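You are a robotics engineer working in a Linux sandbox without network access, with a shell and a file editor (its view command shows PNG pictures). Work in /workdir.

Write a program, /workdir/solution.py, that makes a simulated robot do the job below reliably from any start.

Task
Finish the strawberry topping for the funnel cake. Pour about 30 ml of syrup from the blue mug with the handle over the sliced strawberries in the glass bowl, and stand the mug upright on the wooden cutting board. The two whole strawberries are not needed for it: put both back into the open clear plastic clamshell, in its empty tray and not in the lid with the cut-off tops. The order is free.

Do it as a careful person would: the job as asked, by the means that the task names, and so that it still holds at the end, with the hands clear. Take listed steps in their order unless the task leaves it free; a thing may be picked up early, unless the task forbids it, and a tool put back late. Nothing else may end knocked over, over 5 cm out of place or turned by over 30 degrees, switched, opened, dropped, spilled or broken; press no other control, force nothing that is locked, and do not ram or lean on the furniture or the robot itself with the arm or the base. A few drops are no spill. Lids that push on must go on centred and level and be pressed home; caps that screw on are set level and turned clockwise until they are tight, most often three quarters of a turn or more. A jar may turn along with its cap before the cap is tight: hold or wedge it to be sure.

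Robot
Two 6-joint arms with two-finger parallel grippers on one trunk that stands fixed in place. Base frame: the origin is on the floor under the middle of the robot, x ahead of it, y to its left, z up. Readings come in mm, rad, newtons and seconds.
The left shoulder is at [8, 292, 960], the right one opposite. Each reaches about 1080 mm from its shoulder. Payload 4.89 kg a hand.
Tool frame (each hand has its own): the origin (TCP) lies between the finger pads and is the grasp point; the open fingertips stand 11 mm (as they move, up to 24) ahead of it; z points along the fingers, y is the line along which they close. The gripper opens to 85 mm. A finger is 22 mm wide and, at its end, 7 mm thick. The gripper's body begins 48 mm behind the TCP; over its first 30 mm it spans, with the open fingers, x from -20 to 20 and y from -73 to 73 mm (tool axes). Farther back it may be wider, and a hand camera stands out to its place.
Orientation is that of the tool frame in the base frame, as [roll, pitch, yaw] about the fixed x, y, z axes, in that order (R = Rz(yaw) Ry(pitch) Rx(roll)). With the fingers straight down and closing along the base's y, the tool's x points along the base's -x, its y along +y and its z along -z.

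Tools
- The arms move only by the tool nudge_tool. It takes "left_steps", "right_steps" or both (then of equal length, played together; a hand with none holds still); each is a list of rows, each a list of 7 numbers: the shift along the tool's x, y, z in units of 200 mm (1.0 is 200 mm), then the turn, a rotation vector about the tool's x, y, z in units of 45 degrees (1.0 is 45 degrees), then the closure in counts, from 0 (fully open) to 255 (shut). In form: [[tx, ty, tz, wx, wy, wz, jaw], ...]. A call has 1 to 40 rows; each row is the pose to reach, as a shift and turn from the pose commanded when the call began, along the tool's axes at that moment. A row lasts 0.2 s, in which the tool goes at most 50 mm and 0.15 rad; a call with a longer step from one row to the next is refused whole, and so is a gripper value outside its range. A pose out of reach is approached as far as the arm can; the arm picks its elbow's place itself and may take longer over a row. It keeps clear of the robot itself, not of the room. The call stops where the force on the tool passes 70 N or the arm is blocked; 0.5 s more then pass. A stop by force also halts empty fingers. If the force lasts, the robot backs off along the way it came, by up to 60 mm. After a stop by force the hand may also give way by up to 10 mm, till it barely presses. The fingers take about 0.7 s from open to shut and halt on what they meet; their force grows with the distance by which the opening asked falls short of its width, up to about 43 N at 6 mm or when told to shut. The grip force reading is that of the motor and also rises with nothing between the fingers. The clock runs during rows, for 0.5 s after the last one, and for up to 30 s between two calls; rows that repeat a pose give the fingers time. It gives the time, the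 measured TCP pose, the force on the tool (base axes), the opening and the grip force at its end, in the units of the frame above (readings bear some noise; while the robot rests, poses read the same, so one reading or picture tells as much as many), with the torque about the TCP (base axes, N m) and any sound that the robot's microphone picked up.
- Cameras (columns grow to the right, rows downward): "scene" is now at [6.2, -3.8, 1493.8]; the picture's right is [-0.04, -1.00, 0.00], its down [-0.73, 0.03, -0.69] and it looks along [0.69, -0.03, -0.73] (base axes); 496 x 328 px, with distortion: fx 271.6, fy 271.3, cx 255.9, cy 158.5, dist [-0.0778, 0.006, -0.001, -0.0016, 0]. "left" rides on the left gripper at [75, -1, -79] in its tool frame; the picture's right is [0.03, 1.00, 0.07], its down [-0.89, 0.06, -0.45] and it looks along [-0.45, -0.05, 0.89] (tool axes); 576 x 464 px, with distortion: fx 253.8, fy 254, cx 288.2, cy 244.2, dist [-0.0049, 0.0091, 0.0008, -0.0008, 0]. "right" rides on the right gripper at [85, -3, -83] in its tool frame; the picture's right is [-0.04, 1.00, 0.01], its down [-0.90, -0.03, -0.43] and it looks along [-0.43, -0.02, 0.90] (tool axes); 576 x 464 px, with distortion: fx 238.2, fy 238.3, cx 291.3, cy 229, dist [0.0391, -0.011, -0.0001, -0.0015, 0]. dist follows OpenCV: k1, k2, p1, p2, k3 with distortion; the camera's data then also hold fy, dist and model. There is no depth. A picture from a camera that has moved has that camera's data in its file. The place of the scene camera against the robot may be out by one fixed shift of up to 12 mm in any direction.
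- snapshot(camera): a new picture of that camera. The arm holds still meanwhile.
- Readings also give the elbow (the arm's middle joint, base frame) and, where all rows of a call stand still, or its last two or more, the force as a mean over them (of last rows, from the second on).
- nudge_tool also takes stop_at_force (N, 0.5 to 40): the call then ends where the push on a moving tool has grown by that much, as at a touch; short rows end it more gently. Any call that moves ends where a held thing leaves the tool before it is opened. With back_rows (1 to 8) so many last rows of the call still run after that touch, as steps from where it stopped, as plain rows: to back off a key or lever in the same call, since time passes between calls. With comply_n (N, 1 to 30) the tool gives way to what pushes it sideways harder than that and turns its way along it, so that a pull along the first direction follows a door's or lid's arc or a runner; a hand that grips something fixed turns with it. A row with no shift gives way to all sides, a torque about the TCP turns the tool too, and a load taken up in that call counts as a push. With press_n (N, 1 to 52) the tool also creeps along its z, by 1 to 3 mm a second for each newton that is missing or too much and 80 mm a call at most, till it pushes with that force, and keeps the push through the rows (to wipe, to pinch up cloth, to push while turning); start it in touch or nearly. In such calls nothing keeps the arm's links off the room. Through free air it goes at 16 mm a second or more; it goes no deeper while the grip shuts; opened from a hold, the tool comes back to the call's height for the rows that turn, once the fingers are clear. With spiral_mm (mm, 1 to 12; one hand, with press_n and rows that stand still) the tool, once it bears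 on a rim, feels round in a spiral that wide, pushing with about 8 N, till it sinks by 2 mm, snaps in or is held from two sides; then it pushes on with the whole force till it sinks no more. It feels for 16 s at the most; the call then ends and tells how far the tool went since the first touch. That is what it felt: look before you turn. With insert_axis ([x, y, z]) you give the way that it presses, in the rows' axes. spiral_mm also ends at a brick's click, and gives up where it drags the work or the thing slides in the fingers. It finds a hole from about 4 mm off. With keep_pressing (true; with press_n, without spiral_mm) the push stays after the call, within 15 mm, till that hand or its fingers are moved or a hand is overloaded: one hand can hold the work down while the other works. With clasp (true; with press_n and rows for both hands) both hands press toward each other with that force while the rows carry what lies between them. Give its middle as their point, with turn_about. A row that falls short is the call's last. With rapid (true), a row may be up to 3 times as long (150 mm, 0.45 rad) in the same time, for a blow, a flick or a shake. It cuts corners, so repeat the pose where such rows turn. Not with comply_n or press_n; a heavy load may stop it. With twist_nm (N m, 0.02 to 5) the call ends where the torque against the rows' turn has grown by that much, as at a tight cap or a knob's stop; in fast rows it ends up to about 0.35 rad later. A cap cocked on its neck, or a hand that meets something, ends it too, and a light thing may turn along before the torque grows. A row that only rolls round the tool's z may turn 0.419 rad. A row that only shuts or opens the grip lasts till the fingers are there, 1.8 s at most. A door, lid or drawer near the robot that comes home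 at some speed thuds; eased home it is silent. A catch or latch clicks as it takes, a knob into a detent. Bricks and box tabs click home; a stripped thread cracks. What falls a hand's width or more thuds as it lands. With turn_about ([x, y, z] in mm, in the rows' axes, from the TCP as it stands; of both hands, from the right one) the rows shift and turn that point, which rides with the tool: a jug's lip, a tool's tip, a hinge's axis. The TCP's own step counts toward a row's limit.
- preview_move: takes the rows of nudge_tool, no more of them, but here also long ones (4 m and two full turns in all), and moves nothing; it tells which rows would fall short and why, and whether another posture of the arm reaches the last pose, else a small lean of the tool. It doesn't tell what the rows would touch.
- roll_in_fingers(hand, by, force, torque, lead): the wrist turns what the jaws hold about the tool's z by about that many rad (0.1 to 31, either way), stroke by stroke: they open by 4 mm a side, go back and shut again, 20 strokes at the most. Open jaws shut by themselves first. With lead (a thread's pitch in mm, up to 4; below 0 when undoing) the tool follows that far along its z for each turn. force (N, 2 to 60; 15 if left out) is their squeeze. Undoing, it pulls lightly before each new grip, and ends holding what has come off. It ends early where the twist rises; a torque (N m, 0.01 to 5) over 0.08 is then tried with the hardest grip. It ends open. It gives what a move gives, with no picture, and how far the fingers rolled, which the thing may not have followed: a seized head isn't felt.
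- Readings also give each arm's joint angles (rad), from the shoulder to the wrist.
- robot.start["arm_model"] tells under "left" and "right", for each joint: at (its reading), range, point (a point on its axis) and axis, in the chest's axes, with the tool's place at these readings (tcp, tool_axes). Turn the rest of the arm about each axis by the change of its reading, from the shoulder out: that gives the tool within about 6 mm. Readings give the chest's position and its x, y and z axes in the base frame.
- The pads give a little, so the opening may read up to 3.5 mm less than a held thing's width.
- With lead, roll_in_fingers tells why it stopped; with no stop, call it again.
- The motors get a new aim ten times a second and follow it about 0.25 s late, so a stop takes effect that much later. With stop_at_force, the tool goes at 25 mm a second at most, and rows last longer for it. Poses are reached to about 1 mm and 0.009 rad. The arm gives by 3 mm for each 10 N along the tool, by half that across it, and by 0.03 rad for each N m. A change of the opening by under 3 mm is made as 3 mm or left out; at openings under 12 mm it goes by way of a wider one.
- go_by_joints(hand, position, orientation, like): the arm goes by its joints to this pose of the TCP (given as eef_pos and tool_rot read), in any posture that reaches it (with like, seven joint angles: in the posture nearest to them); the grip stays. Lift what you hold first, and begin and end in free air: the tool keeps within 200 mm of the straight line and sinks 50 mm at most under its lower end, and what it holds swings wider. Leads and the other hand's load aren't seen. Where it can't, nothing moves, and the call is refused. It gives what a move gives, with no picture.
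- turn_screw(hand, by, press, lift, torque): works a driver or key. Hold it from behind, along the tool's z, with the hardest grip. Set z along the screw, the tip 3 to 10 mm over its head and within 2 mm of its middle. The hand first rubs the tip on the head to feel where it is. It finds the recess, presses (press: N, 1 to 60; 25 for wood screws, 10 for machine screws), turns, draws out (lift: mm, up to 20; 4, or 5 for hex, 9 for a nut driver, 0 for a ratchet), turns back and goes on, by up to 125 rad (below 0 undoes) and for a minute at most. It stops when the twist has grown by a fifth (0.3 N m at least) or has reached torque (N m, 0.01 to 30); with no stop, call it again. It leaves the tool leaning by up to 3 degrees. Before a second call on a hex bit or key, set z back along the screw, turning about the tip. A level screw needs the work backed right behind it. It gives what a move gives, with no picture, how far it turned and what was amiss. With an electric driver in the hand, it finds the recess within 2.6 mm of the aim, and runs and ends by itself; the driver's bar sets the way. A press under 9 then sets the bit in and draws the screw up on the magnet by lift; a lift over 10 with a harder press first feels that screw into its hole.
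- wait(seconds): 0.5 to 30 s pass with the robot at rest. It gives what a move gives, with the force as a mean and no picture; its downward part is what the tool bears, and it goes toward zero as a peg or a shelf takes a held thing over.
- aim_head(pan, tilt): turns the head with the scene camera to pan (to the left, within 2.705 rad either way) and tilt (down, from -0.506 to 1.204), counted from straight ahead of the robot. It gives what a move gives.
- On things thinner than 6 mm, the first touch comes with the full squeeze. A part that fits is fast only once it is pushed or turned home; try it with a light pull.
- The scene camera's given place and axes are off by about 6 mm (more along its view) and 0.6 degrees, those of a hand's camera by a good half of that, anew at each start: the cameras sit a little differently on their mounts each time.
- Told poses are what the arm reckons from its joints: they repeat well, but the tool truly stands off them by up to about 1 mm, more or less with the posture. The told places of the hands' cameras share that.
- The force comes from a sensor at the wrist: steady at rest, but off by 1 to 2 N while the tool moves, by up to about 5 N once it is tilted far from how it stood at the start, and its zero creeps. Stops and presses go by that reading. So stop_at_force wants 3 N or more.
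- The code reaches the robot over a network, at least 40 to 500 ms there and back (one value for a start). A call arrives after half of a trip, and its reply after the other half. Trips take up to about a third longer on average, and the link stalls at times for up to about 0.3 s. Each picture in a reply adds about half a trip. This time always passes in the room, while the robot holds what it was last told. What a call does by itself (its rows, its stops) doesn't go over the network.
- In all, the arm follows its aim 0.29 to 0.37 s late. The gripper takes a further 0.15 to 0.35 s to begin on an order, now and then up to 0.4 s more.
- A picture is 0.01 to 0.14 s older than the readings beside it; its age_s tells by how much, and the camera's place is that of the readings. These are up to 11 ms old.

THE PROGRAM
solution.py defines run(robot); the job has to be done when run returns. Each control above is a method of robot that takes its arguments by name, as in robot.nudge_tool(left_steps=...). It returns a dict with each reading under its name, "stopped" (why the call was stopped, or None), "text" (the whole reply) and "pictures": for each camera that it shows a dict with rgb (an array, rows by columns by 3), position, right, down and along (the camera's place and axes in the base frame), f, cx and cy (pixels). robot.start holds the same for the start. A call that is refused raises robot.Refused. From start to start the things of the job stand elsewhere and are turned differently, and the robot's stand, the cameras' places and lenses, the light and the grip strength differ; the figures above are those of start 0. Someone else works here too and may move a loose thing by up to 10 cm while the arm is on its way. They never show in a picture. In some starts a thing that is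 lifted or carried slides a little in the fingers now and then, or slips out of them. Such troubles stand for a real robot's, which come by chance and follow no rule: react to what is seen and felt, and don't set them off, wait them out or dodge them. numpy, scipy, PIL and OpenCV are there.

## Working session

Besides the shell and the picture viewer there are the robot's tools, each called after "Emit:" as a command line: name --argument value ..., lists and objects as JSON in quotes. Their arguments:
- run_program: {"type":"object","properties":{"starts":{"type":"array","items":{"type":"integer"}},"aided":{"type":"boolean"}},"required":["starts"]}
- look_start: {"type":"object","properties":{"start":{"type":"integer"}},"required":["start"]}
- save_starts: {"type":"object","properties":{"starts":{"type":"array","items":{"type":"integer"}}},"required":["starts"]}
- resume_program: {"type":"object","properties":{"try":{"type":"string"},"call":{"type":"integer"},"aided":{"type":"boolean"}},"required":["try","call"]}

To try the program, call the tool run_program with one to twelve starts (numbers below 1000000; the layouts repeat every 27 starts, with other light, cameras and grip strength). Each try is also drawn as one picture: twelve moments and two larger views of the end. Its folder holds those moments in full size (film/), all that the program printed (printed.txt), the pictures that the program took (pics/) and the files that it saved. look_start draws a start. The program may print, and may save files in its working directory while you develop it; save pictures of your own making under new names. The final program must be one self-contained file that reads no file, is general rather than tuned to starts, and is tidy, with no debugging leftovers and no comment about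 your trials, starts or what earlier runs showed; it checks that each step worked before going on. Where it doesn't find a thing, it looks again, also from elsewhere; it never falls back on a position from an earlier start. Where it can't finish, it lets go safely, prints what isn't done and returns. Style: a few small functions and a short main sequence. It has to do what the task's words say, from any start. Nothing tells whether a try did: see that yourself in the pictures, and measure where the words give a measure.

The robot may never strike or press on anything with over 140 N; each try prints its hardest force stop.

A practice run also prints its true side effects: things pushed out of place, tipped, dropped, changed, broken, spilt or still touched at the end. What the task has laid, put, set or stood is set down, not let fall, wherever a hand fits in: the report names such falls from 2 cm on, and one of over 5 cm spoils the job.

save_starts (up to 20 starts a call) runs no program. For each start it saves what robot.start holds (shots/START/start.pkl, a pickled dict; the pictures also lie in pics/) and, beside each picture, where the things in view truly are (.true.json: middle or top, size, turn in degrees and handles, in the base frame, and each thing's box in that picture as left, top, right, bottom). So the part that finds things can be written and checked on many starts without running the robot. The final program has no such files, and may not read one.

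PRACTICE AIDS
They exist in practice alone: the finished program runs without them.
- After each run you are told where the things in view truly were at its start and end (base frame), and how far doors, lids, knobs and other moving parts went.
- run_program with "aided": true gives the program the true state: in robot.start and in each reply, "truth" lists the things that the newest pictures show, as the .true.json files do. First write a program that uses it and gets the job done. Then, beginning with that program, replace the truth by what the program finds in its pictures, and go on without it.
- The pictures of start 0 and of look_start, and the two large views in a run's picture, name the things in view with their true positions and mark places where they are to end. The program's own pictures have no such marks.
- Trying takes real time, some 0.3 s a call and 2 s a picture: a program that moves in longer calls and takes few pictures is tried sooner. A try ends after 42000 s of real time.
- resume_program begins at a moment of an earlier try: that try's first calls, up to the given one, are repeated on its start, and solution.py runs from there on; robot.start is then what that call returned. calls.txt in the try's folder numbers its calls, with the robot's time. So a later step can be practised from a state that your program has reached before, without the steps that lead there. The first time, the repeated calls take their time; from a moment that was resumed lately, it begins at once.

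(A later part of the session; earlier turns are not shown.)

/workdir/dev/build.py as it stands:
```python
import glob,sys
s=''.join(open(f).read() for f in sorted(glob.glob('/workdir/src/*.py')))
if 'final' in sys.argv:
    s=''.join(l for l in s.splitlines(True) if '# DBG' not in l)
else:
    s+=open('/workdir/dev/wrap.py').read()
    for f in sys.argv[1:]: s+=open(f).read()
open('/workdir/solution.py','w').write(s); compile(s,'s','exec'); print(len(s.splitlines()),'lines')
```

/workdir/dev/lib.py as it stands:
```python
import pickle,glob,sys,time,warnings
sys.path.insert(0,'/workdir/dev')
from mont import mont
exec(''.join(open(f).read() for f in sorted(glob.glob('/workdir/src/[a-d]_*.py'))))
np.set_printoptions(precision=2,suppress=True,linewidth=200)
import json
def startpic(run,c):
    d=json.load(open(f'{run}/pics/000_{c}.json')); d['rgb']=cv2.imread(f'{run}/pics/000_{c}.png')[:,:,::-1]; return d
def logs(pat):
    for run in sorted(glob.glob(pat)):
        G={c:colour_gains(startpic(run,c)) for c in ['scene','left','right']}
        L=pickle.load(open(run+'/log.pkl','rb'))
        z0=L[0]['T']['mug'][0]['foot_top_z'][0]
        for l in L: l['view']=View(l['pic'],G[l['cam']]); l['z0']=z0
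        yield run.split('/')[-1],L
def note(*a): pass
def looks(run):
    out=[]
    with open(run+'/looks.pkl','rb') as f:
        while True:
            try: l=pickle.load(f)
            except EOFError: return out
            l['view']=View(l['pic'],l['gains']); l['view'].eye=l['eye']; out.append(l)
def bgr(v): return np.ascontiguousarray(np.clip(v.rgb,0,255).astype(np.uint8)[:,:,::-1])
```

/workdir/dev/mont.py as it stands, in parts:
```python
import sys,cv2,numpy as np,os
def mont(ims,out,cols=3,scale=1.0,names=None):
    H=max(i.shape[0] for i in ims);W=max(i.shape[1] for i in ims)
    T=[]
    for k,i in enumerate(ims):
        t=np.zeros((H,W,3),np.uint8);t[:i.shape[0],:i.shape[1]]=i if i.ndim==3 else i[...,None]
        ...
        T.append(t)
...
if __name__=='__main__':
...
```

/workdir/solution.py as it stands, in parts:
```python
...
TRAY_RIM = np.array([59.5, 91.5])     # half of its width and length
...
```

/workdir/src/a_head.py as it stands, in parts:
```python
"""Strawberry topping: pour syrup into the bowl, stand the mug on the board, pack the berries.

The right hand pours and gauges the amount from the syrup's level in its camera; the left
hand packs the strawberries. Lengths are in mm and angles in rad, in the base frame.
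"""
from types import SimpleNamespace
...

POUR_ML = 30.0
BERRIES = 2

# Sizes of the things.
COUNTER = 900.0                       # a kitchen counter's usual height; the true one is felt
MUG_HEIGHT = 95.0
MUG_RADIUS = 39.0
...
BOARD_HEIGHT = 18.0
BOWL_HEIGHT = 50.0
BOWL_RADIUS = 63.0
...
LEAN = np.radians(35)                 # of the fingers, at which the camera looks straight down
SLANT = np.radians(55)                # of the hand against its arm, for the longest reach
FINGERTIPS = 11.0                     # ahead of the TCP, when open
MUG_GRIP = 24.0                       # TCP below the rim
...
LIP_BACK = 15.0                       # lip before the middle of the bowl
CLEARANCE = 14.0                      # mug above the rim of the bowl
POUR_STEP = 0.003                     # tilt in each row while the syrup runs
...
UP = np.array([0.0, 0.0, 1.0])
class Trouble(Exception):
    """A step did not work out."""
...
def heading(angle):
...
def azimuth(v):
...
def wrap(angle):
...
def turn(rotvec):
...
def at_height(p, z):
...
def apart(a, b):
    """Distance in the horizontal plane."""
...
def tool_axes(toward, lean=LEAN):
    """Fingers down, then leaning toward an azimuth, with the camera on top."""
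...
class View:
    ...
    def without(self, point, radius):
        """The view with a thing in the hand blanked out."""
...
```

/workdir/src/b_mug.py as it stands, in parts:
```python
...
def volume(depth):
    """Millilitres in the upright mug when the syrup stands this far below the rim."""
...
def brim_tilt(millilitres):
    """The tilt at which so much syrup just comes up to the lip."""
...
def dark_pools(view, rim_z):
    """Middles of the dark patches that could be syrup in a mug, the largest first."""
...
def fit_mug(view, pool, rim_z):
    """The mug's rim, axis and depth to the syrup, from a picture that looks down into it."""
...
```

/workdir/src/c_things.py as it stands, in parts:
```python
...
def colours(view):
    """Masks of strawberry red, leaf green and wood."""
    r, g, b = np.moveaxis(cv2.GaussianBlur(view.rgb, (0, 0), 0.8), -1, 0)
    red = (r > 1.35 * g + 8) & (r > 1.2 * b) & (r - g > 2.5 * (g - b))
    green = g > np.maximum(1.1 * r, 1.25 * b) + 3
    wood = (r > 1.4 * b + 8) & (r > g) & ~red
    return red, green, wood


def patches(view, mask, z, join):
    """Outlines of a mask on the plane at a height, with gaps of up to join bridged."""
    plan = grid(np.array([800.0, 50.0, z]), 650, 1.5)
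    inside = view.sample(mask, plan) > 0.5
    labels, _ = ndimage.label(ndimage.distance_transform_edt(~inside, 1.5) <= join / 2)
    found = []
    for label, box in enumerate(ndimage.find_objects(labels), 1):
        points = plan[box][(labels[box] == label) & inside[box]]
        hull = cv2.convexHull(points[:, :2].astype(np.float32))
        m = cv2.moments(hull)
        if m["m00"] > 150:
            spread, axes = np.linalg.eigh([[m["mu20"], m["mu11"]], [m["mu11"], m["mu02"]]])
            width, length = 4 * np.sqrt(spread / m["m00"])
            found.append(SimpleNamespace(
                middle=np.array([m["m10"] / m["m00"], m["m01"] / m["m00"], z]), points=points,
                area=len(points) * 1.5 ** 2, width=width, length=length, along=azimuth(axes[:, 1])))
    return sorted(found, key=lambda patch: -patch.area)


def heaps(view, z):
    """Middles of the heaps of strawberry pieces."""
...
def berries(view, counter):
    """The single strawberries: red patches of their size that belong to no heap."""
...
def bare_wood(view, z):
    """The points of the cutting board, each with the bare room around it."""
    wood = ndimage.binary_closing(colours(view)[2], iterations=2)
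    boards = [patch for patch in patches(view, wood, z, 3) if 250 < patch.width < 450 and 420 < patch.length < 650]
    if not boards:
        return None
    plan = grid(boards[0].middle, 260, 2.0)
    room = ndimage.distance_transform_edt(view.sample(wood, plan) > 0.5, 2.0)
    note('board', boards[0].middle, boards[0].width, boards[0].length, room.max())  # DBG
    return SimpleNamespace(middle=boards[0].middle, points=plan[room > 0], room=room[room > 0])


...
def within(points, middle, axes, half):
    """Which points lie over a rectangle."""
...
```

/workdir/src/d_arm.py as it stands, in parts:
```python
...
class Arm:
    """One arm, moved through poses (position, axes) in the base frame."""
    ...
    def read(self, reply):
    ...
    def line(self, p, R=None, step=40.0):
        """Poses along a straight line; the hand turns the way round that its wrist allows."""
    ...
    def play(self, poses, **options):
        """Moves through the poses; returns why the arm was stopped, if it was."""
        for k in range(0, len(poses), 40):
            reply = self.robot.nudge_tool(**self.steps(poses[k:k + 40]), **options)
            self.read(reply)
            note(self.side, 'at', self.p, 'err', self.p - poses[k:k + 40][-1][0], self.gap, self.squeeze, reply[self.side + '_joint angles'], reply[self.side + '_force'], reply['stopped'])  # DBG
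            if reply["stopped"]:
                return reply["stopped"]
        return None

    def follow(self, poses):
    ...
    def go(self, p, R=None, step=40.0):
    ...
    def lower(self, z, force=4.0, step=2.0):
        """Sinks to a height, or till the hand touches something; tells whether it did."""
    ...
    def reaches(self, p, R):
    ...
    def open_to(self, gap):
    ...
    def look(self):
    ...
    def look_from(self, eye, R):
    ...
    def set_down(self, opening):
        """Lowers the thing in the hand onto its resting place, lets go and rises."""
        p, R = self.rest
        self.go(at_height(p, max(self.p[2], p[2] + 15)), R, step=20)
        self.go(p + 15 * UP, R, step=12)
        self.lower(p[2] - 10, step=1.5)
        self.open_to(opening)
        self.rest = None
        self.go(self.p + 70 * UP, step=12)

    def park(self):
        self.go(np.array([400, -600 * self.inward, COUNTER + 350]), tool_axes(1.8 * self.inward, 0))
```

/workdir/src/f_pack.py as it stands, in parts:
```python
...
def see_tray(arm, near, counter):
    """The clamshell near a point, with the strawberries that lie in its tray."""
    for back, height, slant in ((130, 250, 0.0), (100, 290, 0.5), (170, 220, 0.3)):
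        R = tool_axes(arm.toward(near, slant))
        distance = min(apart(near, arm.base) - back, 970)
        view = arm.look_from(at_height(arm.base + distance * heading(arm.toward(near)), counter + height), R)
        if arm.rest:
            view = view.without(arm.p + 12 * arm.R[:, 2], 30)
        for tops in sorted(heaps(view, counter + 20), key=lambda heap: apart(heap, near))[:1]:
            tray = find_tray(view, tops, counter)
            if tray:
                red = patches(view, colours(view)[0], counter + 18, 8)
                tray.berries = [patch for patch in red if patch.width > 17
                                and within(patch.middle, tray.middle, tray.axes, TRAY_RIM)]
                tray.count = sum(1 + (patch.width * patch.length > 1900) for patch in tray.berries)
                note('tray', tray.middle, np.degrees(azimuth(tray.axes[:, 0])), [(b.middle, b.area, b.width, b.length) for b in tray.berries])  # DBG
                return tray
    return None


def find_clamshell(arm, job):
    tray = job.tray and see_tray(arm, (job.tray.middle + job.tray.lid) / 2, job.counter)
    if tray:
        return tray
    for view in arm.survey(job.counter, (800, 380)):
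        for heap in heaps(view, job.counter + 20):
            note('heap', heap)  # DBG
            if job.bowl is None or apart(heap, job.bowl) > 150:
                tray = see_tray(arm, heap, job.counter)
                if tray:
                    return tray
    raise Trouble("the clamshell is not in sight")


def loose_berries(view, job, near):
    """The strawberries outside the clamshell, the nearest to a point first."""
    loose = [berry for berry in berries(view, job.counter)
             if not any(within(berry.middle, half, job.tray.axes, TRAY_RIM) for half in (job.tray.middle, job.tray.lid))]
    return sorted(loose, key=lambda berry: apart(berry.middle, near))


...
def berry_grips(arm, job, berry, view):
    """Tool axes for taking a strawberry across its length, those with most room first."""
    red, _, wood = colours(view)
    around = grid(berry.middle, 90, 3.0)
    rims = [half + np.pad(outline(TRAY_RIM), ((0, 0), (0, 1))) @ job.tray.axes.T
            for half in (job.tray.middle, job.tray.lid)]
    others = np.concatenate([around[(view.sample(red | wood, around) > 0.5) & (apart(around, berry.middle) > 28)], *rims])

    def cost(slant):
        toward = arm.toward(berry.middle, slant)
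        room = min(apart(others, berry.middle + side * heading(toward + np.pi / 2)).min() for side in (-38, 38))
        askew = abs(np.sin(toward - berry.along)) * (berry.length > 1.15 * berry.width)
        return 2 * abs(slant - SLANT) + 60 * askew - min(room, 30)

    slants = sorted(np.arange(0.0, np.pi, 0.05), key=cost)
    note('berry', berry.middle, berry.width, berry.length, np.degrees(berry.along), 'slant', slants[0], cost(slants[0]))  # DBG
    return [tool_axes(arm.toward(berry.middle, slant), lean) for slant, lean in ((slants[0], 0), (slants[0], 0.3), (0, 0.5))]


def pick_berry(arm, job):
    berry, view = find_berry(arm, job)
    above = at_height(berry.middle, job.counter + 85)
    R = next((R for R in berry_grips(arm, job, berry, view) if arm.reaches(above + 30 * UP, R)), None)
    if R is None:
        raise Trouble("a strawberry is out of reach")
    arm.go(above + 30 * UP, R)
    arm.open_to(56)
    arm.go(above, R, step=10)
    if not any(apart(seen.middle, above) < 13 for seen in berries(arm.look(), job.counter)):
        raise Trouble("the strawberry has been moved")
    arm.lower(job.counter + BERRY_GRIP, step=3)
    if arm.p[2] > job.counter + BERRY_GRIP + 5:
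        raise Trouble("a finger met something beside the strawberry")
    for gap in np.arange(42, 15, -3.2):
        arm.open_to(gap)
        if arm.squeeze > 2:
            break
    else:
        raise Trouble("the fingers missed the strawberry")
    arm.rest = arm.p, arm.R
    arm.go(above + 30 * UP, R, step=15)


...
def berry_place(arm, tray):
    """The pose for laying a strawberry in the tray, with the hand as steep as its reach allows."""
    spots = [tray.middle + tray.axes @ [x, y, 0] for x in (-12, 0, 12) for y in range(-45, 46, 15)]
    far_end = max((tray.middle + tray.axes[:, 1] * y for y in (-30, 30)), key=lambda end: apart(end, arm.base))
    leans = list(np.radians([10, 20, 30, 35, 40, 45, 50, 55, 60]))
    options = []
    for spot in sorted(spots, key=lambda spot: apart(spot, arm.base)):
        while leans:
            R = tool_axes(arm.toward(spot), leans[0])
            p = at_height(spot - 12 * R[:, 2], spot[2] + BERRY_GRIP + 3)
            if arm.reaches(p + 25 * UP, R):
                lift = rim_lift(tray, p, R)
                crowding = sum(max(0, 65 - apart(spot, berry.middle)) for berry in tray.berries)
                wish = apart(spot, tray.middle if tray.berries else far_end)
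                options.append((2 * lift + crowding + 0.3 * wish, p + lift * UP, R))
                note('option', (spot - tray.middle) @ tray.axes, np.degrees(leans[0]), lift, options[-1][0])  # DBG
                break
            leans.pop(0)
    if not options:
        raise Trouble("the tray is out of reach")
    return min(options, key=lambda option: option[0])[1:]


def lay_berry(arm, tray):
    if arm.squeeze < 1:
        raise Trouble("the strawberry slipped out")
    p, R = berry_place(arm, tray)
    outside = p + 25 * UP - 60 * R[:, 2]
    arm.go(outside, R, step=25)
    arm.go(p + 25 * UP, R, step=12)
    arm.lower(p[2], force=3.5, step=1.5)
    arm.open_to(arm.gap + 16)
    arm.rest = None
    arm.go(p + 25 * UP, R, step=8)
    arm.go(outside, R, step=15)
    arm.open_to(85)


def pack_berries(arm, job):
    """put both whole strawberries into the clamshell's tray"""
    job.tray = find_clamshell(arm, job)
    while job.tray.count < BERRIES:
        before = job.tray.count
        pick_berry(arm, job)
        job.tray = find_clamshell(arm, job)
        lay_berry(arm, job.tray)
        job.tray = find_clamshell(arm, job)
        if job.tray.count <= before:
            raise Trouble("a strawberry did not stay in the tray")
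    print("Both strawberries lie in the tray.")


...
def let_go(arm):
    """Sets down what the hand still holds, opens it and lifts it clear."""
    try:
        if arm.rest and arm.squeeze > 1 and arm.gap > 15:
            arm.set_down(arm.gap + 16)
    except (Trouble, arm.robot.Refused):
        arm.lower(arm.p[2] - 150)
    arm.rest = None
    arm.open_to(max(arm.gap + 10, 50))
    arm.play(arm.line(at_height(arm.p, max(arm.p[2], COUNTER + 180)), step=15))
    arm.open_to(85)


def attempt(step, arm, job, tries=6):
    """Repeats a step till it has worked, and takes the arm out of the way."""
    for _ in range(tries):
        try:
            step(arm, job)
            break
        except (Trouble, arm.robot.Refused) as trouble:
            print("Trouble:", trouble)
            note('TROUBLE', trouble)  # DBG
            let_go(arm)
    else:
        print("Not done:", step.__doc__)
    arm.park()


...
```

View /workdir/dev/m.png

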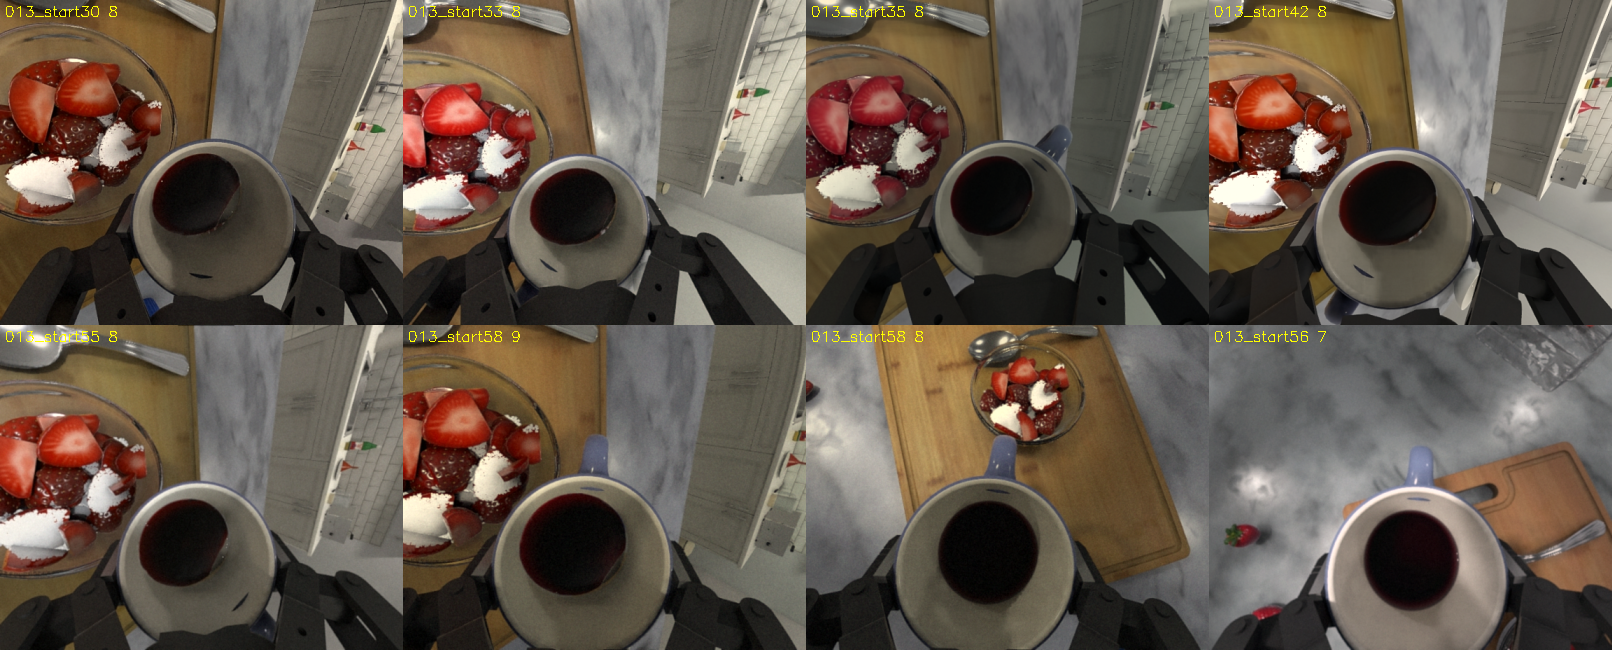

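```bash
cd /workdir && cp -r src dev/src_v1 && python3 - <<'E'
import re
def sub(f,a,b):
    s=open(f).read(); assert s.count(a)==1,(f,a,s.count(a)); open(f,'w').write(s.replace(a,b))
f='src/a_head.py'
sub(f,'''"""Strawberry topping: pour syrup into the bowl, stand the mug on the board, pack the berries.

The right hand pours and gauges the amount from the syrup's level in its camera; the left
hand packs the strawberries. Lengths are in mm and angles in rad, in the base frame.
"""''','''"""Strawberry topping: pack the berries, pour syrup into the bowl, stand the mug on the board.

The left hand packs the strawberries; the right hand pours, and gauges the amount from the
syrup's level in its camera. Lengths are in mm and angles in rad, in the base frame.
"""''')
sub(f,'POUR_ML = 30.0\n','POUR_ML = 30.0\nENOUGH_ML = 25.0                      # with less than this in the bowl, more is added\n')
sub(f,'''SLANT = np.radians(55)                # of the hand against its arm, for the longest reach
''','''SLANT = np.radians(55)                # of the hand against its arm, for looking and pouring
STRAIGHT = 0.08                       # the least slant that the wrist allows
''')
f='src/c_things.py'
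sub(f,'wood = (r > 1.4 * b + 8)','wood = (r > 1.3 * b + 8)')
sub(f,'if 250 < patch.width < 450 and 420 < patch.length < 650]','if 220 < patch.width < 450 and patch.length < 650]')
f='src/d_arm.py'
sub(f,'''        self.go(p + 15 * UP, R, step=12)
        self.lower(p[2] - 10, step=1.5)
''','''        self.lower(p[2] + 10, step=5)
        self.lower(p[2] - 10, step=1.5)
''')
sub(f,'''        self.go(np.array([400, -600 * self.inward, COUNTER + 350]), tool_axes(1.8 * self.inward, 0))
''','''        self.play(self.line(np.array([400, -600 * self.inward, COUNTER + 350]), tool_axes(1.8 * self.inward, 0)))
''')
E
cat > src/e_pour.py <<'E'

# ---------------------------------------------------------------- the board and the mug

def see_bowl(view, near, counter):
    """The middle of the bowl's rim, from the slices nearest to a point."""
    board = counter + BOARD_HEIGHT
    slices = [heap for heap in heaps(view, board + 35) if apart(heap, near) < 180]
    if not slices:
        raise Trouble("the bowl is not in sight")
    return at_height(min(slices, key=lambda heap: apart(heap, near)), board + BOWL_HEIGHT)


def find_board(arm, job):
    """Finds the board, then looks at the whole of it and at the bowl on it."""
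    for survey in arm.survey(job.counter, (800, -130)):
        seen = bare_wood(survey, job.counter + BOARD_HEIGHT)
        if seen:
            toward = arm.toward(seen.middle, 0.2)
            view = arm.look_from(seen.middle + 460 * UP - 170 * heading(toward), tool_axes(toward))
            job.board = bare_wood(view, job.counter + BOARD_HEIGHT) or seen
            job.bowl = see_bowl(view, job.board.middle, job.counter)
            return
    raise Trouble("the cutting board is not in sight")


def free_spot(arm, job):
    """A place for the mug on the near side of the board, clear of its edges and of all on it."""
    board = job.board
    room = np.minimum(board.room, apart(board.points, job.bowl) - BOWL_RADIUS - 15)
    if room.max() < MUG_RADIUS + 5:
        raise Trouble("the board has no room for the mug")
    near_side = board.middle - 140 * heading(arm.toward(board.middle))
    merit = np.minimum(room, 78) - 0.15 * apart(board.points, near_side)
    return board.points[np.where(room < MUG_RADIUS + 5, -np.inf, merit).argmax()]


def feel_counter(arm, spot):
    """The counter's height, from a touch on the board."""
    R = tool_axes(arm.toward(spot, SLANT), 0)
    arm.go(spot + 150 * UP, R)
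    arm.go(spot + 45 * UP, R)
    if not arm.lower(spot[2] - 25) or abs(arm.p[2] - FINGERTIPS - spot[2]) > 25:
        raise Trouble("the board was not felt where it was seen")
    counter = arm.p[2] - FINGERTIPS - BOARD_HEIGHT
    arm.go(spot + 150 * UP)
    note('counter', counter, 'spot', spot)  # DBG
    return counter


def mug_in(view, near):
    """The mug in a view from above, given roughly where the middle of its rim is."""
    pools = sorted(dark_pools(view, near[2]), key=lambda pool: apart(pool, near))
    return next(filter(None, (fit_mug(view, pool, near[2]) for pool in pools[:3])), None)


def see_mug(arm, near):
    """The mug below the camera, and the view that shows it."""
    for _ in range(2):
        view = arm.look()
        mug = mug_in(view, near)
        if mug and apart(mug.top, near) < 20:
            return mug, view
    raise Trouble("the mug is not where it was")


def find_mug(arm, job):
    rim = job.counter + MUG_HEIGHT
    for view in arm.survey(job.counter, job.mug.top if job.mug else arm.base):
        for pool in dark_pools(view, rim):
            eye, R = at_height(pool, rim + 210), tool_axes(arm.toward(pool, SLANT))
            note('pool', pool)  # DBG
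            if pool[0] > 320 and abs(pool[1] - arm.base[1]) < 500 and arm.reaches(eye - R @ arm.camera, R):
                mug = mug_in(arm.look_from(eye, R), at_height(pool, rim))
                if mug:
                    return mug
    raise Trouble("no upright mug with syrup is in sight")


def look_around(arm, job):
    """find the board, the bowl and the mug"""
    find_board(arm, job)
    job.counter = feel_counter(arm, free_spot(arm, job))
    job.mug = find_mug(arm, job)


# ---------------------------------------------------------------- pouring

def grip_slant(arm, mug):
    """The slant nearest to that for pouring at which the handle is clear of fingers and lip."""
    slants = np.arange(0.25, 3.0, 0.02)
    handle = np.degrees(wrap(mug.handle - arm.toward(mug.top, slants)))
    slants = slants[(np.abs(handle + 25) < 15) | (np.abs(handle) > 140)]
    return slants[np.abs(slants - SLANT).argmin()]


def centre_on_mug(arm, top, slant):
    """The mug's rim and its syrup; two headings tell the camera's own error from the mug's place."""
    arm.camera_error = np.zeros(3)
    looks = []
    for side in (slant + (1.7 if slant < 1.95 else -1.7), slant):
        arm.go(top + 42 * UP - 20 * heading(arm.toward(top, side)), tool_axes(arm.toward(top, side)))
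        looks.append((arm.R, see_mug(arm, top)[0]))
    (first_R, first), (R, second) = looks
    error = np.linalg.solve(np.r_[(R - first_R)[:2], R[2:]], second.top - at_height(first.top, top[2]))
    note('camera error', error, second.top - R @ error)  # DBG
    if np.linalg.norm((R @ error)[:2]) > 10:
        raise Trouble("the mug has been moved")
    arm.camera_error = error
    return second.top - R @ error, volume((first.depth + second.depth) / 2)


def pick_mug(arm, job):
    """Grips the mug below its rim; returns its rim's middle and its axis as the hand sees them."""
    on_board = apart(job.board.points, job.mug.top).min() < 100 and job.mug.top[2] > job.counter + MUG_HEIGHT + 9
    slant = grip_slant(arm, job.mug)
    top = at_height(job.mug.top, job.counter + BOARD_HEIGHT * on_board + MUG_HEIGHT)
    top, job.syrup = centre_on_mug(arm, top, slant)
    arm.go(top + 25 * UP, tool_axes(arm.toward(top, slant)), step=5)
    arm.lower(top[2] - MUG_GRIP, force=6, step=4)
    if arm.p[2] > top[2] - MUG_GRIP + 4:
        raise Trouble("a finger met the mug")
    see_mug(arm, top)
    arm.open_to(0)
    if abs(arm.gap - 2 * MUG_RADIUS) > 5:
        raise Trouble("the fingers missed the mug")
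    arm.rest = arm.p, arm.R
    mug, _ = see_mug(arm, top)
    return SimpleNamespace(top=(mug.top - arm.p) @ arm.R, axis=mug.axis @ arm.R)


def check_grip(arm, grip):
    """The held mug: its rim's middle in tool axes, the turn that levels it, and if it sits firm."""
    mug, view = see_mug(arm, arm.p + arm.R @ grip.top)
    top, sag = (mug.top - arm.p) @ arm.R, np.cross(mug.axis @ arm.R, grip.axis)[1]
    note('grip', top - grip.top, np.degrees(sag), 'ml', volume(mug.depth))  # DBG
    return SimpleNamespace(top=top, level=turn([0, sag if abs(sag) > 0.02 else 0, 0]),
                           firm=np.linalg.norm(top - grip.top) < 8 and abs(sag) < 0.07,
                           view=view.without(mug.top, MUG_RADIUS))


def check_bowl(view, job):
    bowl = see_bowl(view, job.bowl, job.counter)
    note('bowl', bowl, bowl - job.bowl)  # DBG
    if apart(bowl, job.bowl) > 25:
        raise Trouble("the bowl has been moved")
    return bowl


def mug_pose(held, top, toward, tip=np.zeros(3)):
    """The hand's pose that puts the middle of the mug's rim at a point."""
    R = turn(tip) @ tool_axes(toward) @ held.level
    return top - R @ held.top, R


def beside_bowl(arm, bowl):
    """Where the mug's foot is held before and after pouring, with the bowl in sight."""
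    return bowl + CLEARANCE * UP - 155 * heading(arm.toward(bowl, SLANT - 0.35))


def carry_to_bowl(arm, job, grip):
    """Carries the mug low over the counter, and raises it at the board if it still sits firm."""
    R = tool_axes(arm.toward(job.bowl, SLANT))
    end = beside_bowl(arm, job.bowl) + (MUG_HEIGHT - MUG_GRIP) * UP
    way = np.linspace(arm.p, at_height(end, arm.p[2]), 80)
    edge = next((p for p in way if apart(job.board.points, p).min() < MUG_RADIUS + 30), way[-1])
    arm.go(arm.p + 15 * UP, step=5)
    arm.go(arm.p + 20 * UP, R, step=10)
    arm.go(edge + 35 * UP, R, step=20)
    arm.rest = edge, R
    if not check_grip(arm, grip).firm:
        raise Trouble("the mug slid in the fingers")
    arm.go(at_height(edge, end[2]), R, step=15)
    arm.go(end, R, step=20)


def pour_path(arm, job, held, side, tilts):
    """Poses that bring the lip from beside the bowl to low over it as the mug tilts."""
    toward = arm.toward(job.bowl, SLANT)
    way = heading(toward + side)
    first, last = beside_bowl(arm, job.bowl) + MUG_RADIUS * way, job.bowl - LIP_BACK * way
    poses = []
    for tilt in tilts:
        tip = np.cross(UP, way) * tilt
        lip = first + (last - first) * min(tilt / (brim_tilt(job.syrup) - 0.15), 1)
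        wall = min(MUG_HEIGHT, (BOWL_RADIUS - LIP_BACK) / max(np.sin(tilt), 0.01))
        lip[2] = job.bowl[2] + CLEARANCE + max(wall * np.cos(tilt), 26)
        poses.append(mug_pose(held, lip - turn(tip) @ way * MUG_RADIUS, toward, tip))
    return poses


def pour(arm, job, held):
    """Tips the mug slowly till it holds the amount asked for less than at first, and rights it."""
    brim = brim_tilt(job.syrup)
    ready, tilt = brim - 0.15, brim_tilt(job.full - POUR_ML) + 0.006 + 0.01 * job.portions
    for side in np.radians([58, 70]):
        def path(*tilts):
            return pour_path(arm, job, held, side, tilts)
        if all(arm.reaches(*pose) for pose in path(ready, tilt)):
            break
    else:
        raise Trouble("the bowl is out of reach")
    back = path(*np.arange(tilt, ready, -0.02), *np.linspace(ready, 0, 16))
    try:
        arm.follow(path(*np.linspace(0, ready, 16)))
        check_bowl(arm.look().without(arm.p + arm.R @ held.top, MUG_RADIUS), job)
        note('bowl at ready', 'side', side, 'brim', np.degrees(brim), 'tilt', np.degrees(tilt))  # DBG
        job.portions += 1
        arm.follow(path(*np.arange(ready, brim - 0.03, 0.015), *np.arange(brim - 0.03, tilt, POUR_STEP), *[tilt] * 12))
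    finally:
        arm.play(back[np.argmin([np.linalg.norm(R - arm.R) for _, R in back]):])


def stand_mug(arm, job, held):
    """Stands the mug on its spot, and sees that it is upright and how much it holds."""
    top, toward = job.spot + MUG_HEIGHT * UP, arm.toward(job.bowl, SLANT)
    arm.rest = mug_pose(held, top, toward)
    arm.set_down(85)
    arm.go(top + 42 * UP - 20 * heading(toward), tool_axes(toward))
    job.mug, _ = see_mug(arm, top)
    job.syrup = volume(job.mug.depth)
    if abs(job.mug.top[2] - top[2]) > 8 or job.mug.axis[2] < np.cos(0.1):
        job.spot = None
        raise Trouble("the mug does not stand flat on the board")


def serve_syrup(arm, job):
    """pour the syrup and stand the mug on the board"""
    find_board(arm, job)
    job.mug = find_mug(arm, job)
    if job.spot is None or apart(job.spot, job.mug.top) > 25:
        job.spot = free_spot(arm, job)
    grip = pick_mug(arm, job)
    if not job.portions:
        job.full = job.syrup
    carry_to_bowl(arm, job, grip)
    held = check_grip(arm, grip)
    job.bowl = check_bowl(held.view, job)
    if held.firm and job.full - job.syrup < ENOUGH_ML:
        pour(arm, job, held)
        held = check_grip(arm, grip)
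        check_bowl(held.view, job)
    stand_mug(arm, job, held)
    if job.full - job.syrup < ENOUGH_ML:
        raise Trouble(f"only {job.full - job.syrup:.0f} ml are poured so far")
    print(f"Poured {job.full - job.syrup:.0f} ml; the mug stands on the board.")

E
python3 - <<'E'
def sub(f,a,b):
    s=open(f).read(); assert s.count(a)==1,(f,a,s.count(a)); open(f,'w').write(s.replace(a,b))
f='/workdir/src/f_pack.py'
sub(f,'((130, 250, 0.0), (100','((130, 250, STRAIGHT), (100')
sub(f,'if job.bowl is None or apart(heap, job.bowl) > 150:','if apart(heap, job.bowl) > 150:')
sub(f,'''    """The strawberries outside the clamshell, the nearest to a point first."""
    loose = [berry for berry in berries(view, job.counter)
             if not any(''','''    """The strawberries clear of clamshell, bowl and mug, the nearest to a point first."""
    loose = [berry for berry in berries(view, job.counter)
             if apart(berry.middle, job.bowl) > 160 and apart(berry.middle, job.mug.top) > 125
             and not any(''')
sub(f,'slants = sorted(np.arange(0.0, np.pi, 0.05), key=cost)','slants = sorted(STRAIGHT + np.arange(0.0, np.pi, 0.05), key=cost)')
sub(f,'''    return [tool_axes(arm.toward(berry.middle, slant), lean) for slant, lean in ((slants[0], 0), (slants[0], 0.3), (0, 0.5))]''',
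'''    return [tool_axes(arm.toward(berry.middle, slant), lean)
            for slant, lean in ((slants[0], 0.3), (slants[0], 0), (STRAIGHT, 0.5))]''')
sub(f,'''    arm.go(above + 30 * UP, R)
    arm.open_to(56)
    arm.go(above, R, step=10)
    if not any(apart(seen.middle, above) < 13 for''','''    above -= at_height(12 * R[:, 2], 0)
    arm.go(above + 30 * UP, R)
    arm.open_to(56)
    arm.go(above, R, step=10)
    if not any(apart(seen.middle, berry.middle) < 13 for''')
sub(f,'R = tool_axes(arm.toward(spot), leans[0])','R = tool_axes(arm.toward(spot, STRAIGHT), leans[0])')
sub(f,'if arm.reaches(p + 25 * UP, R):','if arm.reaches(p + 25 * UP + 5 * heading(arm.toward(spot)), R):')
sub(f,'''    while job.tray.count < BERRIES:
        before = job.tray.count
        pick_berry(arm, job)
        job.tray = find_clamshell(arm, job)
        lay_berry(arm, job.tray)
        job.tray = find_clamshell(arm, job)
        if job.tray.count <= before:
''','''    while min(job.taken, job.tray.count) < BERRIES:
        before = min(job.tray.count, BERRIES - 1)
        pick_berry(arm, job)
        job.taken += 1
        job.tray = find_clamshell(arm, job)
        lay_berry(arm, job.tray)
        job.tray = find_clamshell(arm, job)
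        if job.tray.count <= before:
''')
s=open(f).read()
s=s[:s.index('def attempt(')]+'''def attempt(step, arm, job, tries=3):
    """Repeats a step till it has worked, takes the arm out of the way and tells whether it has."""
    done = False
    while tries and not done:
        tries -= 1
        try:
            step(arm, job)
            done = True
        except (Trouble, arm.robot.Refused) as trouble:
            print("Trouble:", trouble)
            note('TROUBLE', trouble)  # DBG
            let_go(arm)
    arm.park()
    return done


def run(robot):
    left, right = Arm(robot, "left"), Arm(robot, "right")
    job = SimpleNamespace(counter=COUNTER, board=None, bowl=None, mug=None, spot=None, tray=None,
                          full=None, syrup=None, portions=0, taken=0)
    steps = [(pack_berries, left), (serve_syrup, right)]
    left.park()
    if attempt(look_around, right, job):
        for _ in range(3):
            steps = [(step, arm) for step, arm in steps if not attempt(step, arm, job)]
    for step, _ in steps:
        print("Not done:", step.__doc__)
'''
open(f,'w').write(s)
E
cat > dev/t15.py <<'E'
from lib import *
exec(open('/workdir/src/e_pour.py').read())
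arm=SimpleNamespace(base=np.array([60,-420,960.])); arm.toward=lambda p,s=0:azimuth(p-arm.base)+s
ims=[];names=[]
for run in sorted(glob.glob('runs/01[13]*')):
    l=looks(run)[0]; v=l['view']
    b=[t for t in l['truth'] if t['name']=='cutting board'][0]
    job=SimpleNamespace(counter=b['top'][2]-18)
    job.board=bare_wood(v,b['top'][2]); job.bowl=see_bowl(v,job.board.middle,job.counter)
    s=free_spot(arm,job)
    print(run,job.board.room.max().round(),(s-b['top'])@turn(UP*np.radians(b['yaw'])),beside_bowl(arm,job.bowl)-s)
    im=bgr(v); im[colours(v)[2]]//=2; ims.append(im); names.append(run[5:])
mont(ims,'dev/m.png',5,0.55,names)
E
python3 dev/t15.py; grep -h "camera error" runs/*/notes.txt; head -c 300 src/d_arm.py | head -3; tail -c 100 src/d_arm.py | cat -A | tail -3; head -3 src/f_pack.py
```

```text
runs/011_start30 98.0 [118.93  32.93   0.  ] [-14.52  10.33  64.  ]
runs/011_start43 88.0 [ 87.87 -10.5    0.  ] [ 0.81  0.41 64.  ]
runs/013_start30 98.0 [118.93  32.93   0.  ] [-14.52  10.33  64.  ]
runs/013_start33 88.0 [ 96.87 -15.78   0.  ] [-3.71  4.71 64.  ]
runs/013_start35 84.0 [89.43 -9.77  0.  ] [ 10.49 -10.17  64.  ]
runs/013_start42 96.0 [ 98.94 -16.71   0.  ] [ 0.12  2.07 64.  ]
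runs/013_start54 100.0 [ 91.93 -11.11   0.  ] [11.11 -5.48 64.  ]
runs/013_start55 98.0 [94.62 -6.28  0.  ] [ 5.96 -1.83 64.  ]
runs/013_start56 68.0 [ 26.79 -28.62   0.  ] [ 26.8  -77.51  64.  ]
runs/013_start58 70.0 [-115.78  -28.77    0.  ] [  -2.61 -212.29   64.  ]
camera error [ 3.8  4.4 -5.5] [ 459.7 -446.5  997.2]
camera error [-0.2 -1.4 -1.9] [ 626.4 -145.5  992.1]
camera error [ 3.9  4.5 -5.4] [ 459.6 -446.6  997.2]
camera error [-1.5 -4.2 -3.6] [ 513.5 -180.7  998.9]
camera error [2.5 1.2 0.5] [ 588.6 -439.7  999.2]
camera error [ 1.9 -0.5 -8.7] [ 481.5 -486.7 1002.6]
camera error [ 4.5 -0.2 -6.3] [ 558.4 -390.5  998. ]
camera error [1.3 0.1 0.6] [ 634.1 -462.5  987.2]
camera error [ 5.9  2.4 -2.3] [ 414.7 -467.9  991.5]
camera error [-1.2 -3.   0.4] [ 536.  -265.3  987.9]
# ---------------------------------------------------------------- the arms

class Arm:
y(self.line(np.array([400, -600 * self.inward, COUNTER + 350]), tool_axes(1.8 * self.inward, 0)))$
$
$
# ---------------------------------------------------------------- packing the strawberries

def see_tray(arm, near, counter):
```

View /workdir/dev/m.png

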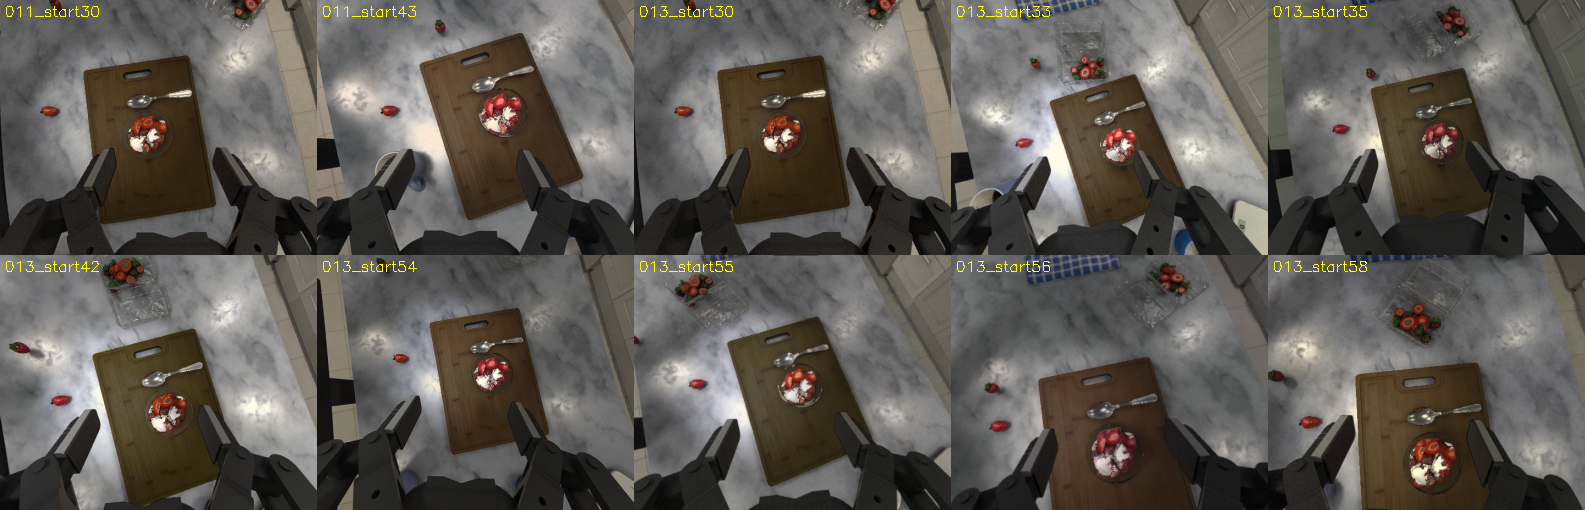

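```bash
cd /workdir && python3 - <<'E'
def sub(f,a,b):
    s=open(f).read(); assert s.count(a)==1,(f,a,s.count(a)); open(f,'w').write(s.replace(a,b))
f='src/c_things.py'
sub(f,'m["m01"] / m["m00"], z]), points=points,','m["m01"] / m["m00"], z]), hull=hull,')
sub(f,'''    return SimpleNamespace(middle=boards[0].middle, points=plan[room > 0], room=room[room > 0])
''','''    return SimpleNamespace(middle=boards[0].middle, hull=boards[0].hull, points=plan[room > 0], room=room[room > 0])


def inset(board, p):
    """How far a point lies inside the board's edge; below 0 outside."""
    return cv2.pointPolygonTest(board.hull, (float(p[0]), float(p[1])), True)
''')
f='src/e_pour.py'
sub(f,'''    on_board = apart(job.board.points, job.mug.top).min() < 100 and job.mug.top[2] > job.counter + MUG_HEIGHT + 9
''','''    on_board = inset(job.board, job.mug.top) > 0
''')
sub(f,'if apart(job.board.points, p).min() < MUG_RADIUS + 30)','if inset(job.board, p) > -MUG_RADIUS - 30)')
f='src/d_arm.py'
sub(f,'''            if reply["stopped"]:
''','''            if reply["stopped"]:
                if "left the tool" in reply["stopped"]:
                    self.rest = None
''')
f='src/f_pack.py'
sub(f,'''def see_tray(arm''','''def look_past_berry(arm):
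    view = arm.look()
    return view.without(arm.p + 12 * arm.R[:, 2], 30) if arm.rest else view


def see_tray(arm''')
sub(f,'''        view = arm.look_from(at_height(arm.base + distance * heading(arm.toward(near)), counter + height), R)
        if arm.rest:
            view = view.without(arm.p + 12 * arm.R[:, 2], 30)
''','''        eye = at_height(arm.base + distance * heading(arm.toward(near)), counter + height)
        arm.go(eye - R @ arm.camera, R)
        view = look_past_berry(arm)
''')
sub(f,'''    if arm.squeeze < 1:
        raise Trouble("the strawberry slipped out")
''','')
sub(f,'''    arm.go(outside, R, step=25)
''','''    arm.go(outside, R, step=25)
    if arm.squeeze < 1:
        raise Trouble("the strawberry slipped out")
    tops = heaps(look_past_berry(arm), tray.middle[2] + 20)
    if any(within(heap, tray.middle, tray.axes, TRAY_RIM + 20) for heap in tops):
        raise Trouble("the clamshell has been moved")
''')
sub(f,'''    try:
        if arm.rest and arm.squeeze''','''    arm.read(arm.robot.wait(seconds=0.5))
    try:
        if arm.rest and arm.squeeze''')
sub(f,'arm.open_to(max(arm.gap + 10, 50))','arm.open_to(arm.gap + 14)')
E
python3 dev/build.py; python3 -m pyflakes solution.py; grep -h "^left at" runs/011_start43/notes.txt | cut -c1-190 | sed -n 8,50p
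```

```text
951 lines
left at [ 595.6   15.9 1011.8] err [0. 0. 0.] 56.3 0.0 [0.447, 0.429, 0.0, 1.379, 1.806, 1.574, 0.59] [0.0, 0.3, -0.3] None
left at [595.5  17.1 982.6] err [0.1 0.9 0.5] 56.3 0.0 [0.442, 0.445, 0.0, 1.431, 1.874, 1.562, 0.585] [0.0, -0.2, 0.5] None
left at [595.7  16.4 925.9] err [ 0.2 -0.7 -0.2] 56.3 0.1 [0.442, 0.496, 0.0, 1.511, 2.004, 1.562, 0.585] [0.4, -0.3, 0.7] None
left at [595.7  16.4 926. ] err [0.  0.  0.1] 42.5 0.0 [0.442, 0.496, 0.0, 1.511, 2.004, 1.562, 0.585] [0.1, -0.5, 0.4] None
left at [595.7  16.4 926. ] err [0. 0. 0.] 39.2 0.1 [0.442, 0.496, 0.0, 1.511, 2.004, 1.562, 0.585] [0.0, -0.2, 0.7] None
left at [595.7  16.4 926. ] err [0. 0. 0.] 36.3 0.1 [0.442, 0.496, 0.0, 1.511, 2.004, 1.562, 0.585] [-0.1, 0.0, 0.5] None
left at [595.7  16.4 926. ] err [0. 0. 0.] 31.9 0.0 [0.442, 0.496, 0.0, 1.511, 2.004, 1.562, 0.585] [0.1, -0.3, 0.6] None
left at [595.7  16.3 926. ] err [ 0.  -0.1  0. ] 29.7 0.5 [0.442, 0.496, 0.0, 1.511, 2.004, 1.562, 0.585] [0.0, -0.4, 0.6] None
left at [595.7  16.3 926.1] err [0.  0.  0.1] 28.4 3.6 [0.442, 0.496, 0.0, 1.511, 2.004, 1.562, 0.585] [0.1, 0.1, 1.1] None
left at [ 595.    16.6 1012.2] err [-0.4  0.4  0.1] 28.4 2.8 [0.445, 0.426, 0.0, 1.386, 1.813, 1.573, 0.595] [0.2, -0.1, -0.6] None
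left at [ 783.   444.5 1034.1] err [-0.3 -1.  -1.3] 28.4 3.5 [-0.269, 0.337, 0.0, 1.728, 2.663, 1.428, 2.941] [-3.4, 0.3, -5.3] None
left at [ 980.1  426.3 1013.7] err [-4.3  1.5  0.5] 28.4 3.4 [-0.161, 1.141, 0.0, 0.182, 1.508, 1.543, 2.993] [-1.0, 0.0, -1.7] None
left at [994.8 425.3 954.2] err [-0.   0.4  0.1] 28.4 3.1 [-0.154, 1.208, 0.0, 0.199, 1.581, 1.552, 2.997] [-1.0, 0.0, -1.3] None
left at [994.7 425.1 929.6] err [-0.1 -0.2  0.5] 28.4 3.3 [-0.155, 1.196, 0.0, 0.284, 1.646, 1.55, 2.997] [-0.1, -0.2, 0.4] None
left at [994.8 425.2 928.6] err [ 0.1  0.1 -1. ] 44.9 0.0 [-0.155, 1.194, 0.0, 0.29, 1.649, 1.55, 2.997] [-0.3, 0.0, -1.3] None
left at [994.9 425.  954.3] err [0.1 0.1 0.2] 44.9 0.0 [-0.157, 1.206, 0.0, 0.201, 1.581, 1.543, 2.988] [-0.6, -0.2, -2.2] None
left at [ 982.5  424.4 1012.2] err [-1.9 -0.4 -1. ] 44.9 0.1 [-0.157, 1.218, 0.0, 0.026, 1.424, 1.543, 2.995] [-0.7, -0.1, -1.5] None
left at [ 982.5  424.3 1012.2] err [ 0.  -0.1  0. ] 84.7 0.1 [-0.157, 1.218, 0.0, 0.026, 1.424, 1.543, 2.995] [-0.7, -0.1, -1.8] None
left at [ 788.3  445.1 1037. ] err [2.8 0.4 1.6] 84.7 0.1 [-0.265, 0.346, 0.0, 1.702, 2.641, 1.435, 2.946] [-3.4, 0.0, -4.4] None
left at [ 503.9  145.8 1206.1] err [-1.   1.2  0.7] 84.7 0.1 [0.005, -0.117, 0.0, 1.634, 1.534, 0.963, 1.609] [0.7, -1.1, -1.8] None
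left at [ 786.2  246.  1015.9] err [ 0.6 -1.5  0.5] 84.7 0.2 [-0.134, 0.489, 0.0, 1.438, 2.079, 0.976, 1.836] [-0.7, -1.0, -2.6] None
left at [ 787.3  230.9 1012.3] err [-0.   0.2  0.2] 84.7 0.0 [0.075, 0.628, 0.0, 1.072, 1.702, 1.569, 0.063] [0.1, -0.6, 0.0] None
left at [ 787.4  230.9 1012.4] err [0.1 0.  0.1] 56.8 0.2 [0.075, 0.628, 0.0, 1.072, 1.703, 1.571, 0.063] [0.2, -0.3, -0.3] None
left at [787.6 231.1 982.2] err [0.3 0.4 0.1] 56.8 0.0 [0.075, 0.642, 0.0, 1.126, 1.772, 1.571, 0.063] [-0.1, -0.4, 0.2] None
left at [787.1 230.6 925.8] err [-0.5 -0.5 -0.3] 56.8 0.0 [0.075, 0.677, 0.0, 1.215, 1.895, 1.571, 0.063] [0.1, 0.1, 0.0] None
left at [787.2 230.7 925.8] err [0.1 0.1 0. ] 41.6 0.0 [0.075, 0.681, 0.0, 1.206, 1.883, 1.567, 0.063] [0.0, -0.3, 0.1] None
left at [787.2 230.7 925.9] err [0.  0.  0.1] 38.7 0.0 [0.075, 0.681, 0.0, 1.206, 1.883, 1.567, 0.063] [0.1, -0.5, 0.1] None
left at [787.2 230.7 925.9] err [0. 0. 0.] 35.6 0.1 [0.075, 0.681, 0.0, 1.206, 1.883, 1.567, 0.063] [0.0, -0.3, 0.0] None
left at [787.2 230.7 925.9] err [0. 0. 0.] 32.3 0.1 [0.075, 0.681, 0.0, 1.206, 1.883, 1.567, 0.063] [0.6, -0.2, -0.1] None
left at [787.2 230.6 925.9] err [ 0.  -0.1  0. ] 29.7 0.1 [0.075, 0.681, 0.0, 1.206, 1.883, 1.567, 0.063] [0.2, -0.4, 0.1] None
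left at [787.2 230.6 925.9] err [0. 0. 0.] 26.4 0.0 [0.075, 0.681, 0.0, 1.206, 1.883, 1.567, 0.063] [0.3, -0.2, 0.0] None
left at [787.2 230.6 926.1] err [0.  0.  0.2] 25.3 4.2 [0.075, 0.681, 0.0, 1.206, 1.883, 1.567, 0.063] [0.3, -0.4, 0.2] None
left at [ 787.   230.7 1012.2] err [-0.3 -0.   0.1] 25.3 4.8 [0.075, 0.627, 0.0, 1.075, 1.707, 1.571, 0.063] [0.1, -0.5, -1.0] None
left at [ 786.5  445.3 1035.4] err [ 0.6  0.8 -0. ] 25.3 4.5 [-0.269, 0.344, 0.0, 1.712, 2.653, 1.428, 2.943] [-3.3, 0.3, -5.2] None
left at [ 935.   388.5 1013. ] err [-0.6  0.  -0.2] 25.3 4.5 [-0.124, 0.897, 0.0, 0.653, 1.724, 1.546, 2.988] [-1.1, -0.5, -1.9] None
left at [945.7 387.4 953.6] err [-0.3 -0.7 -0.5] 25.3 4.6 [-0.122, 0.949, 0.0, 0.703, 1.82, 1.543, 2.983] [-0.4, -0.2, -1.3] None
left at [946.2 387.4 928.7] err [ 0.5  0.  -0.4] 25.3 4.4 [-0.122, 0.96, 0.0, 0.747, 1.874, 1.543, 2.983] [-0.8, -0.5, -0.6] None
left at [946.2 387.4 928.7] err [0. 0. 0.] 41.6 0.1 [-0.122, 0.96, 0.0, 0.747, 1.874, 1.543, 2.983] [-0.7, 0.0, -1.1] None
left at [945.7 388.3 954. ] err [-0.3  0.2 -0.1] 41.1 0.1 [-0.124, 0.942, 0.0, 0.719, 1.838, 1.545, 2.981] [-0.8, -0.4, -1.9] None
left at [ 936.1  389.3 1013.3] err [0.5 0.8 0.1] 41.1 0.0 [-0.126, 0.904, 0.0, 0.635, 1.709, 1.543, 2.979] [-0.4, -0.6, -1.9] None
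left at [ 936.1  389.2 1013.3] err [ 0.  -0.1  0. ] 85.1 0.1 [-0.126, 0.904, 0.0, 0.635, 1.709, 1.543, 2.979] [-0.4, -0.6, -1.7] None
left at [ 784.   444.3 1036. ] err [-1.1 -0.9  0.6] 85.1 0.1 [-0.265, 0.339, 0.0, 1.719, 2.658, 1.433, 2.948] [-3.3, -0.3, -4.8] None
left at [ 401.   599.4 1250.3] err [ 1.  -0.6  0.3] 85.1 0.1 [-0.84, -0.264, 0.0, 1.517, 1.251, 1.571, 0.508] [0.3, -0.1, -0.1] None
python3.13: No module named pyflakes
```

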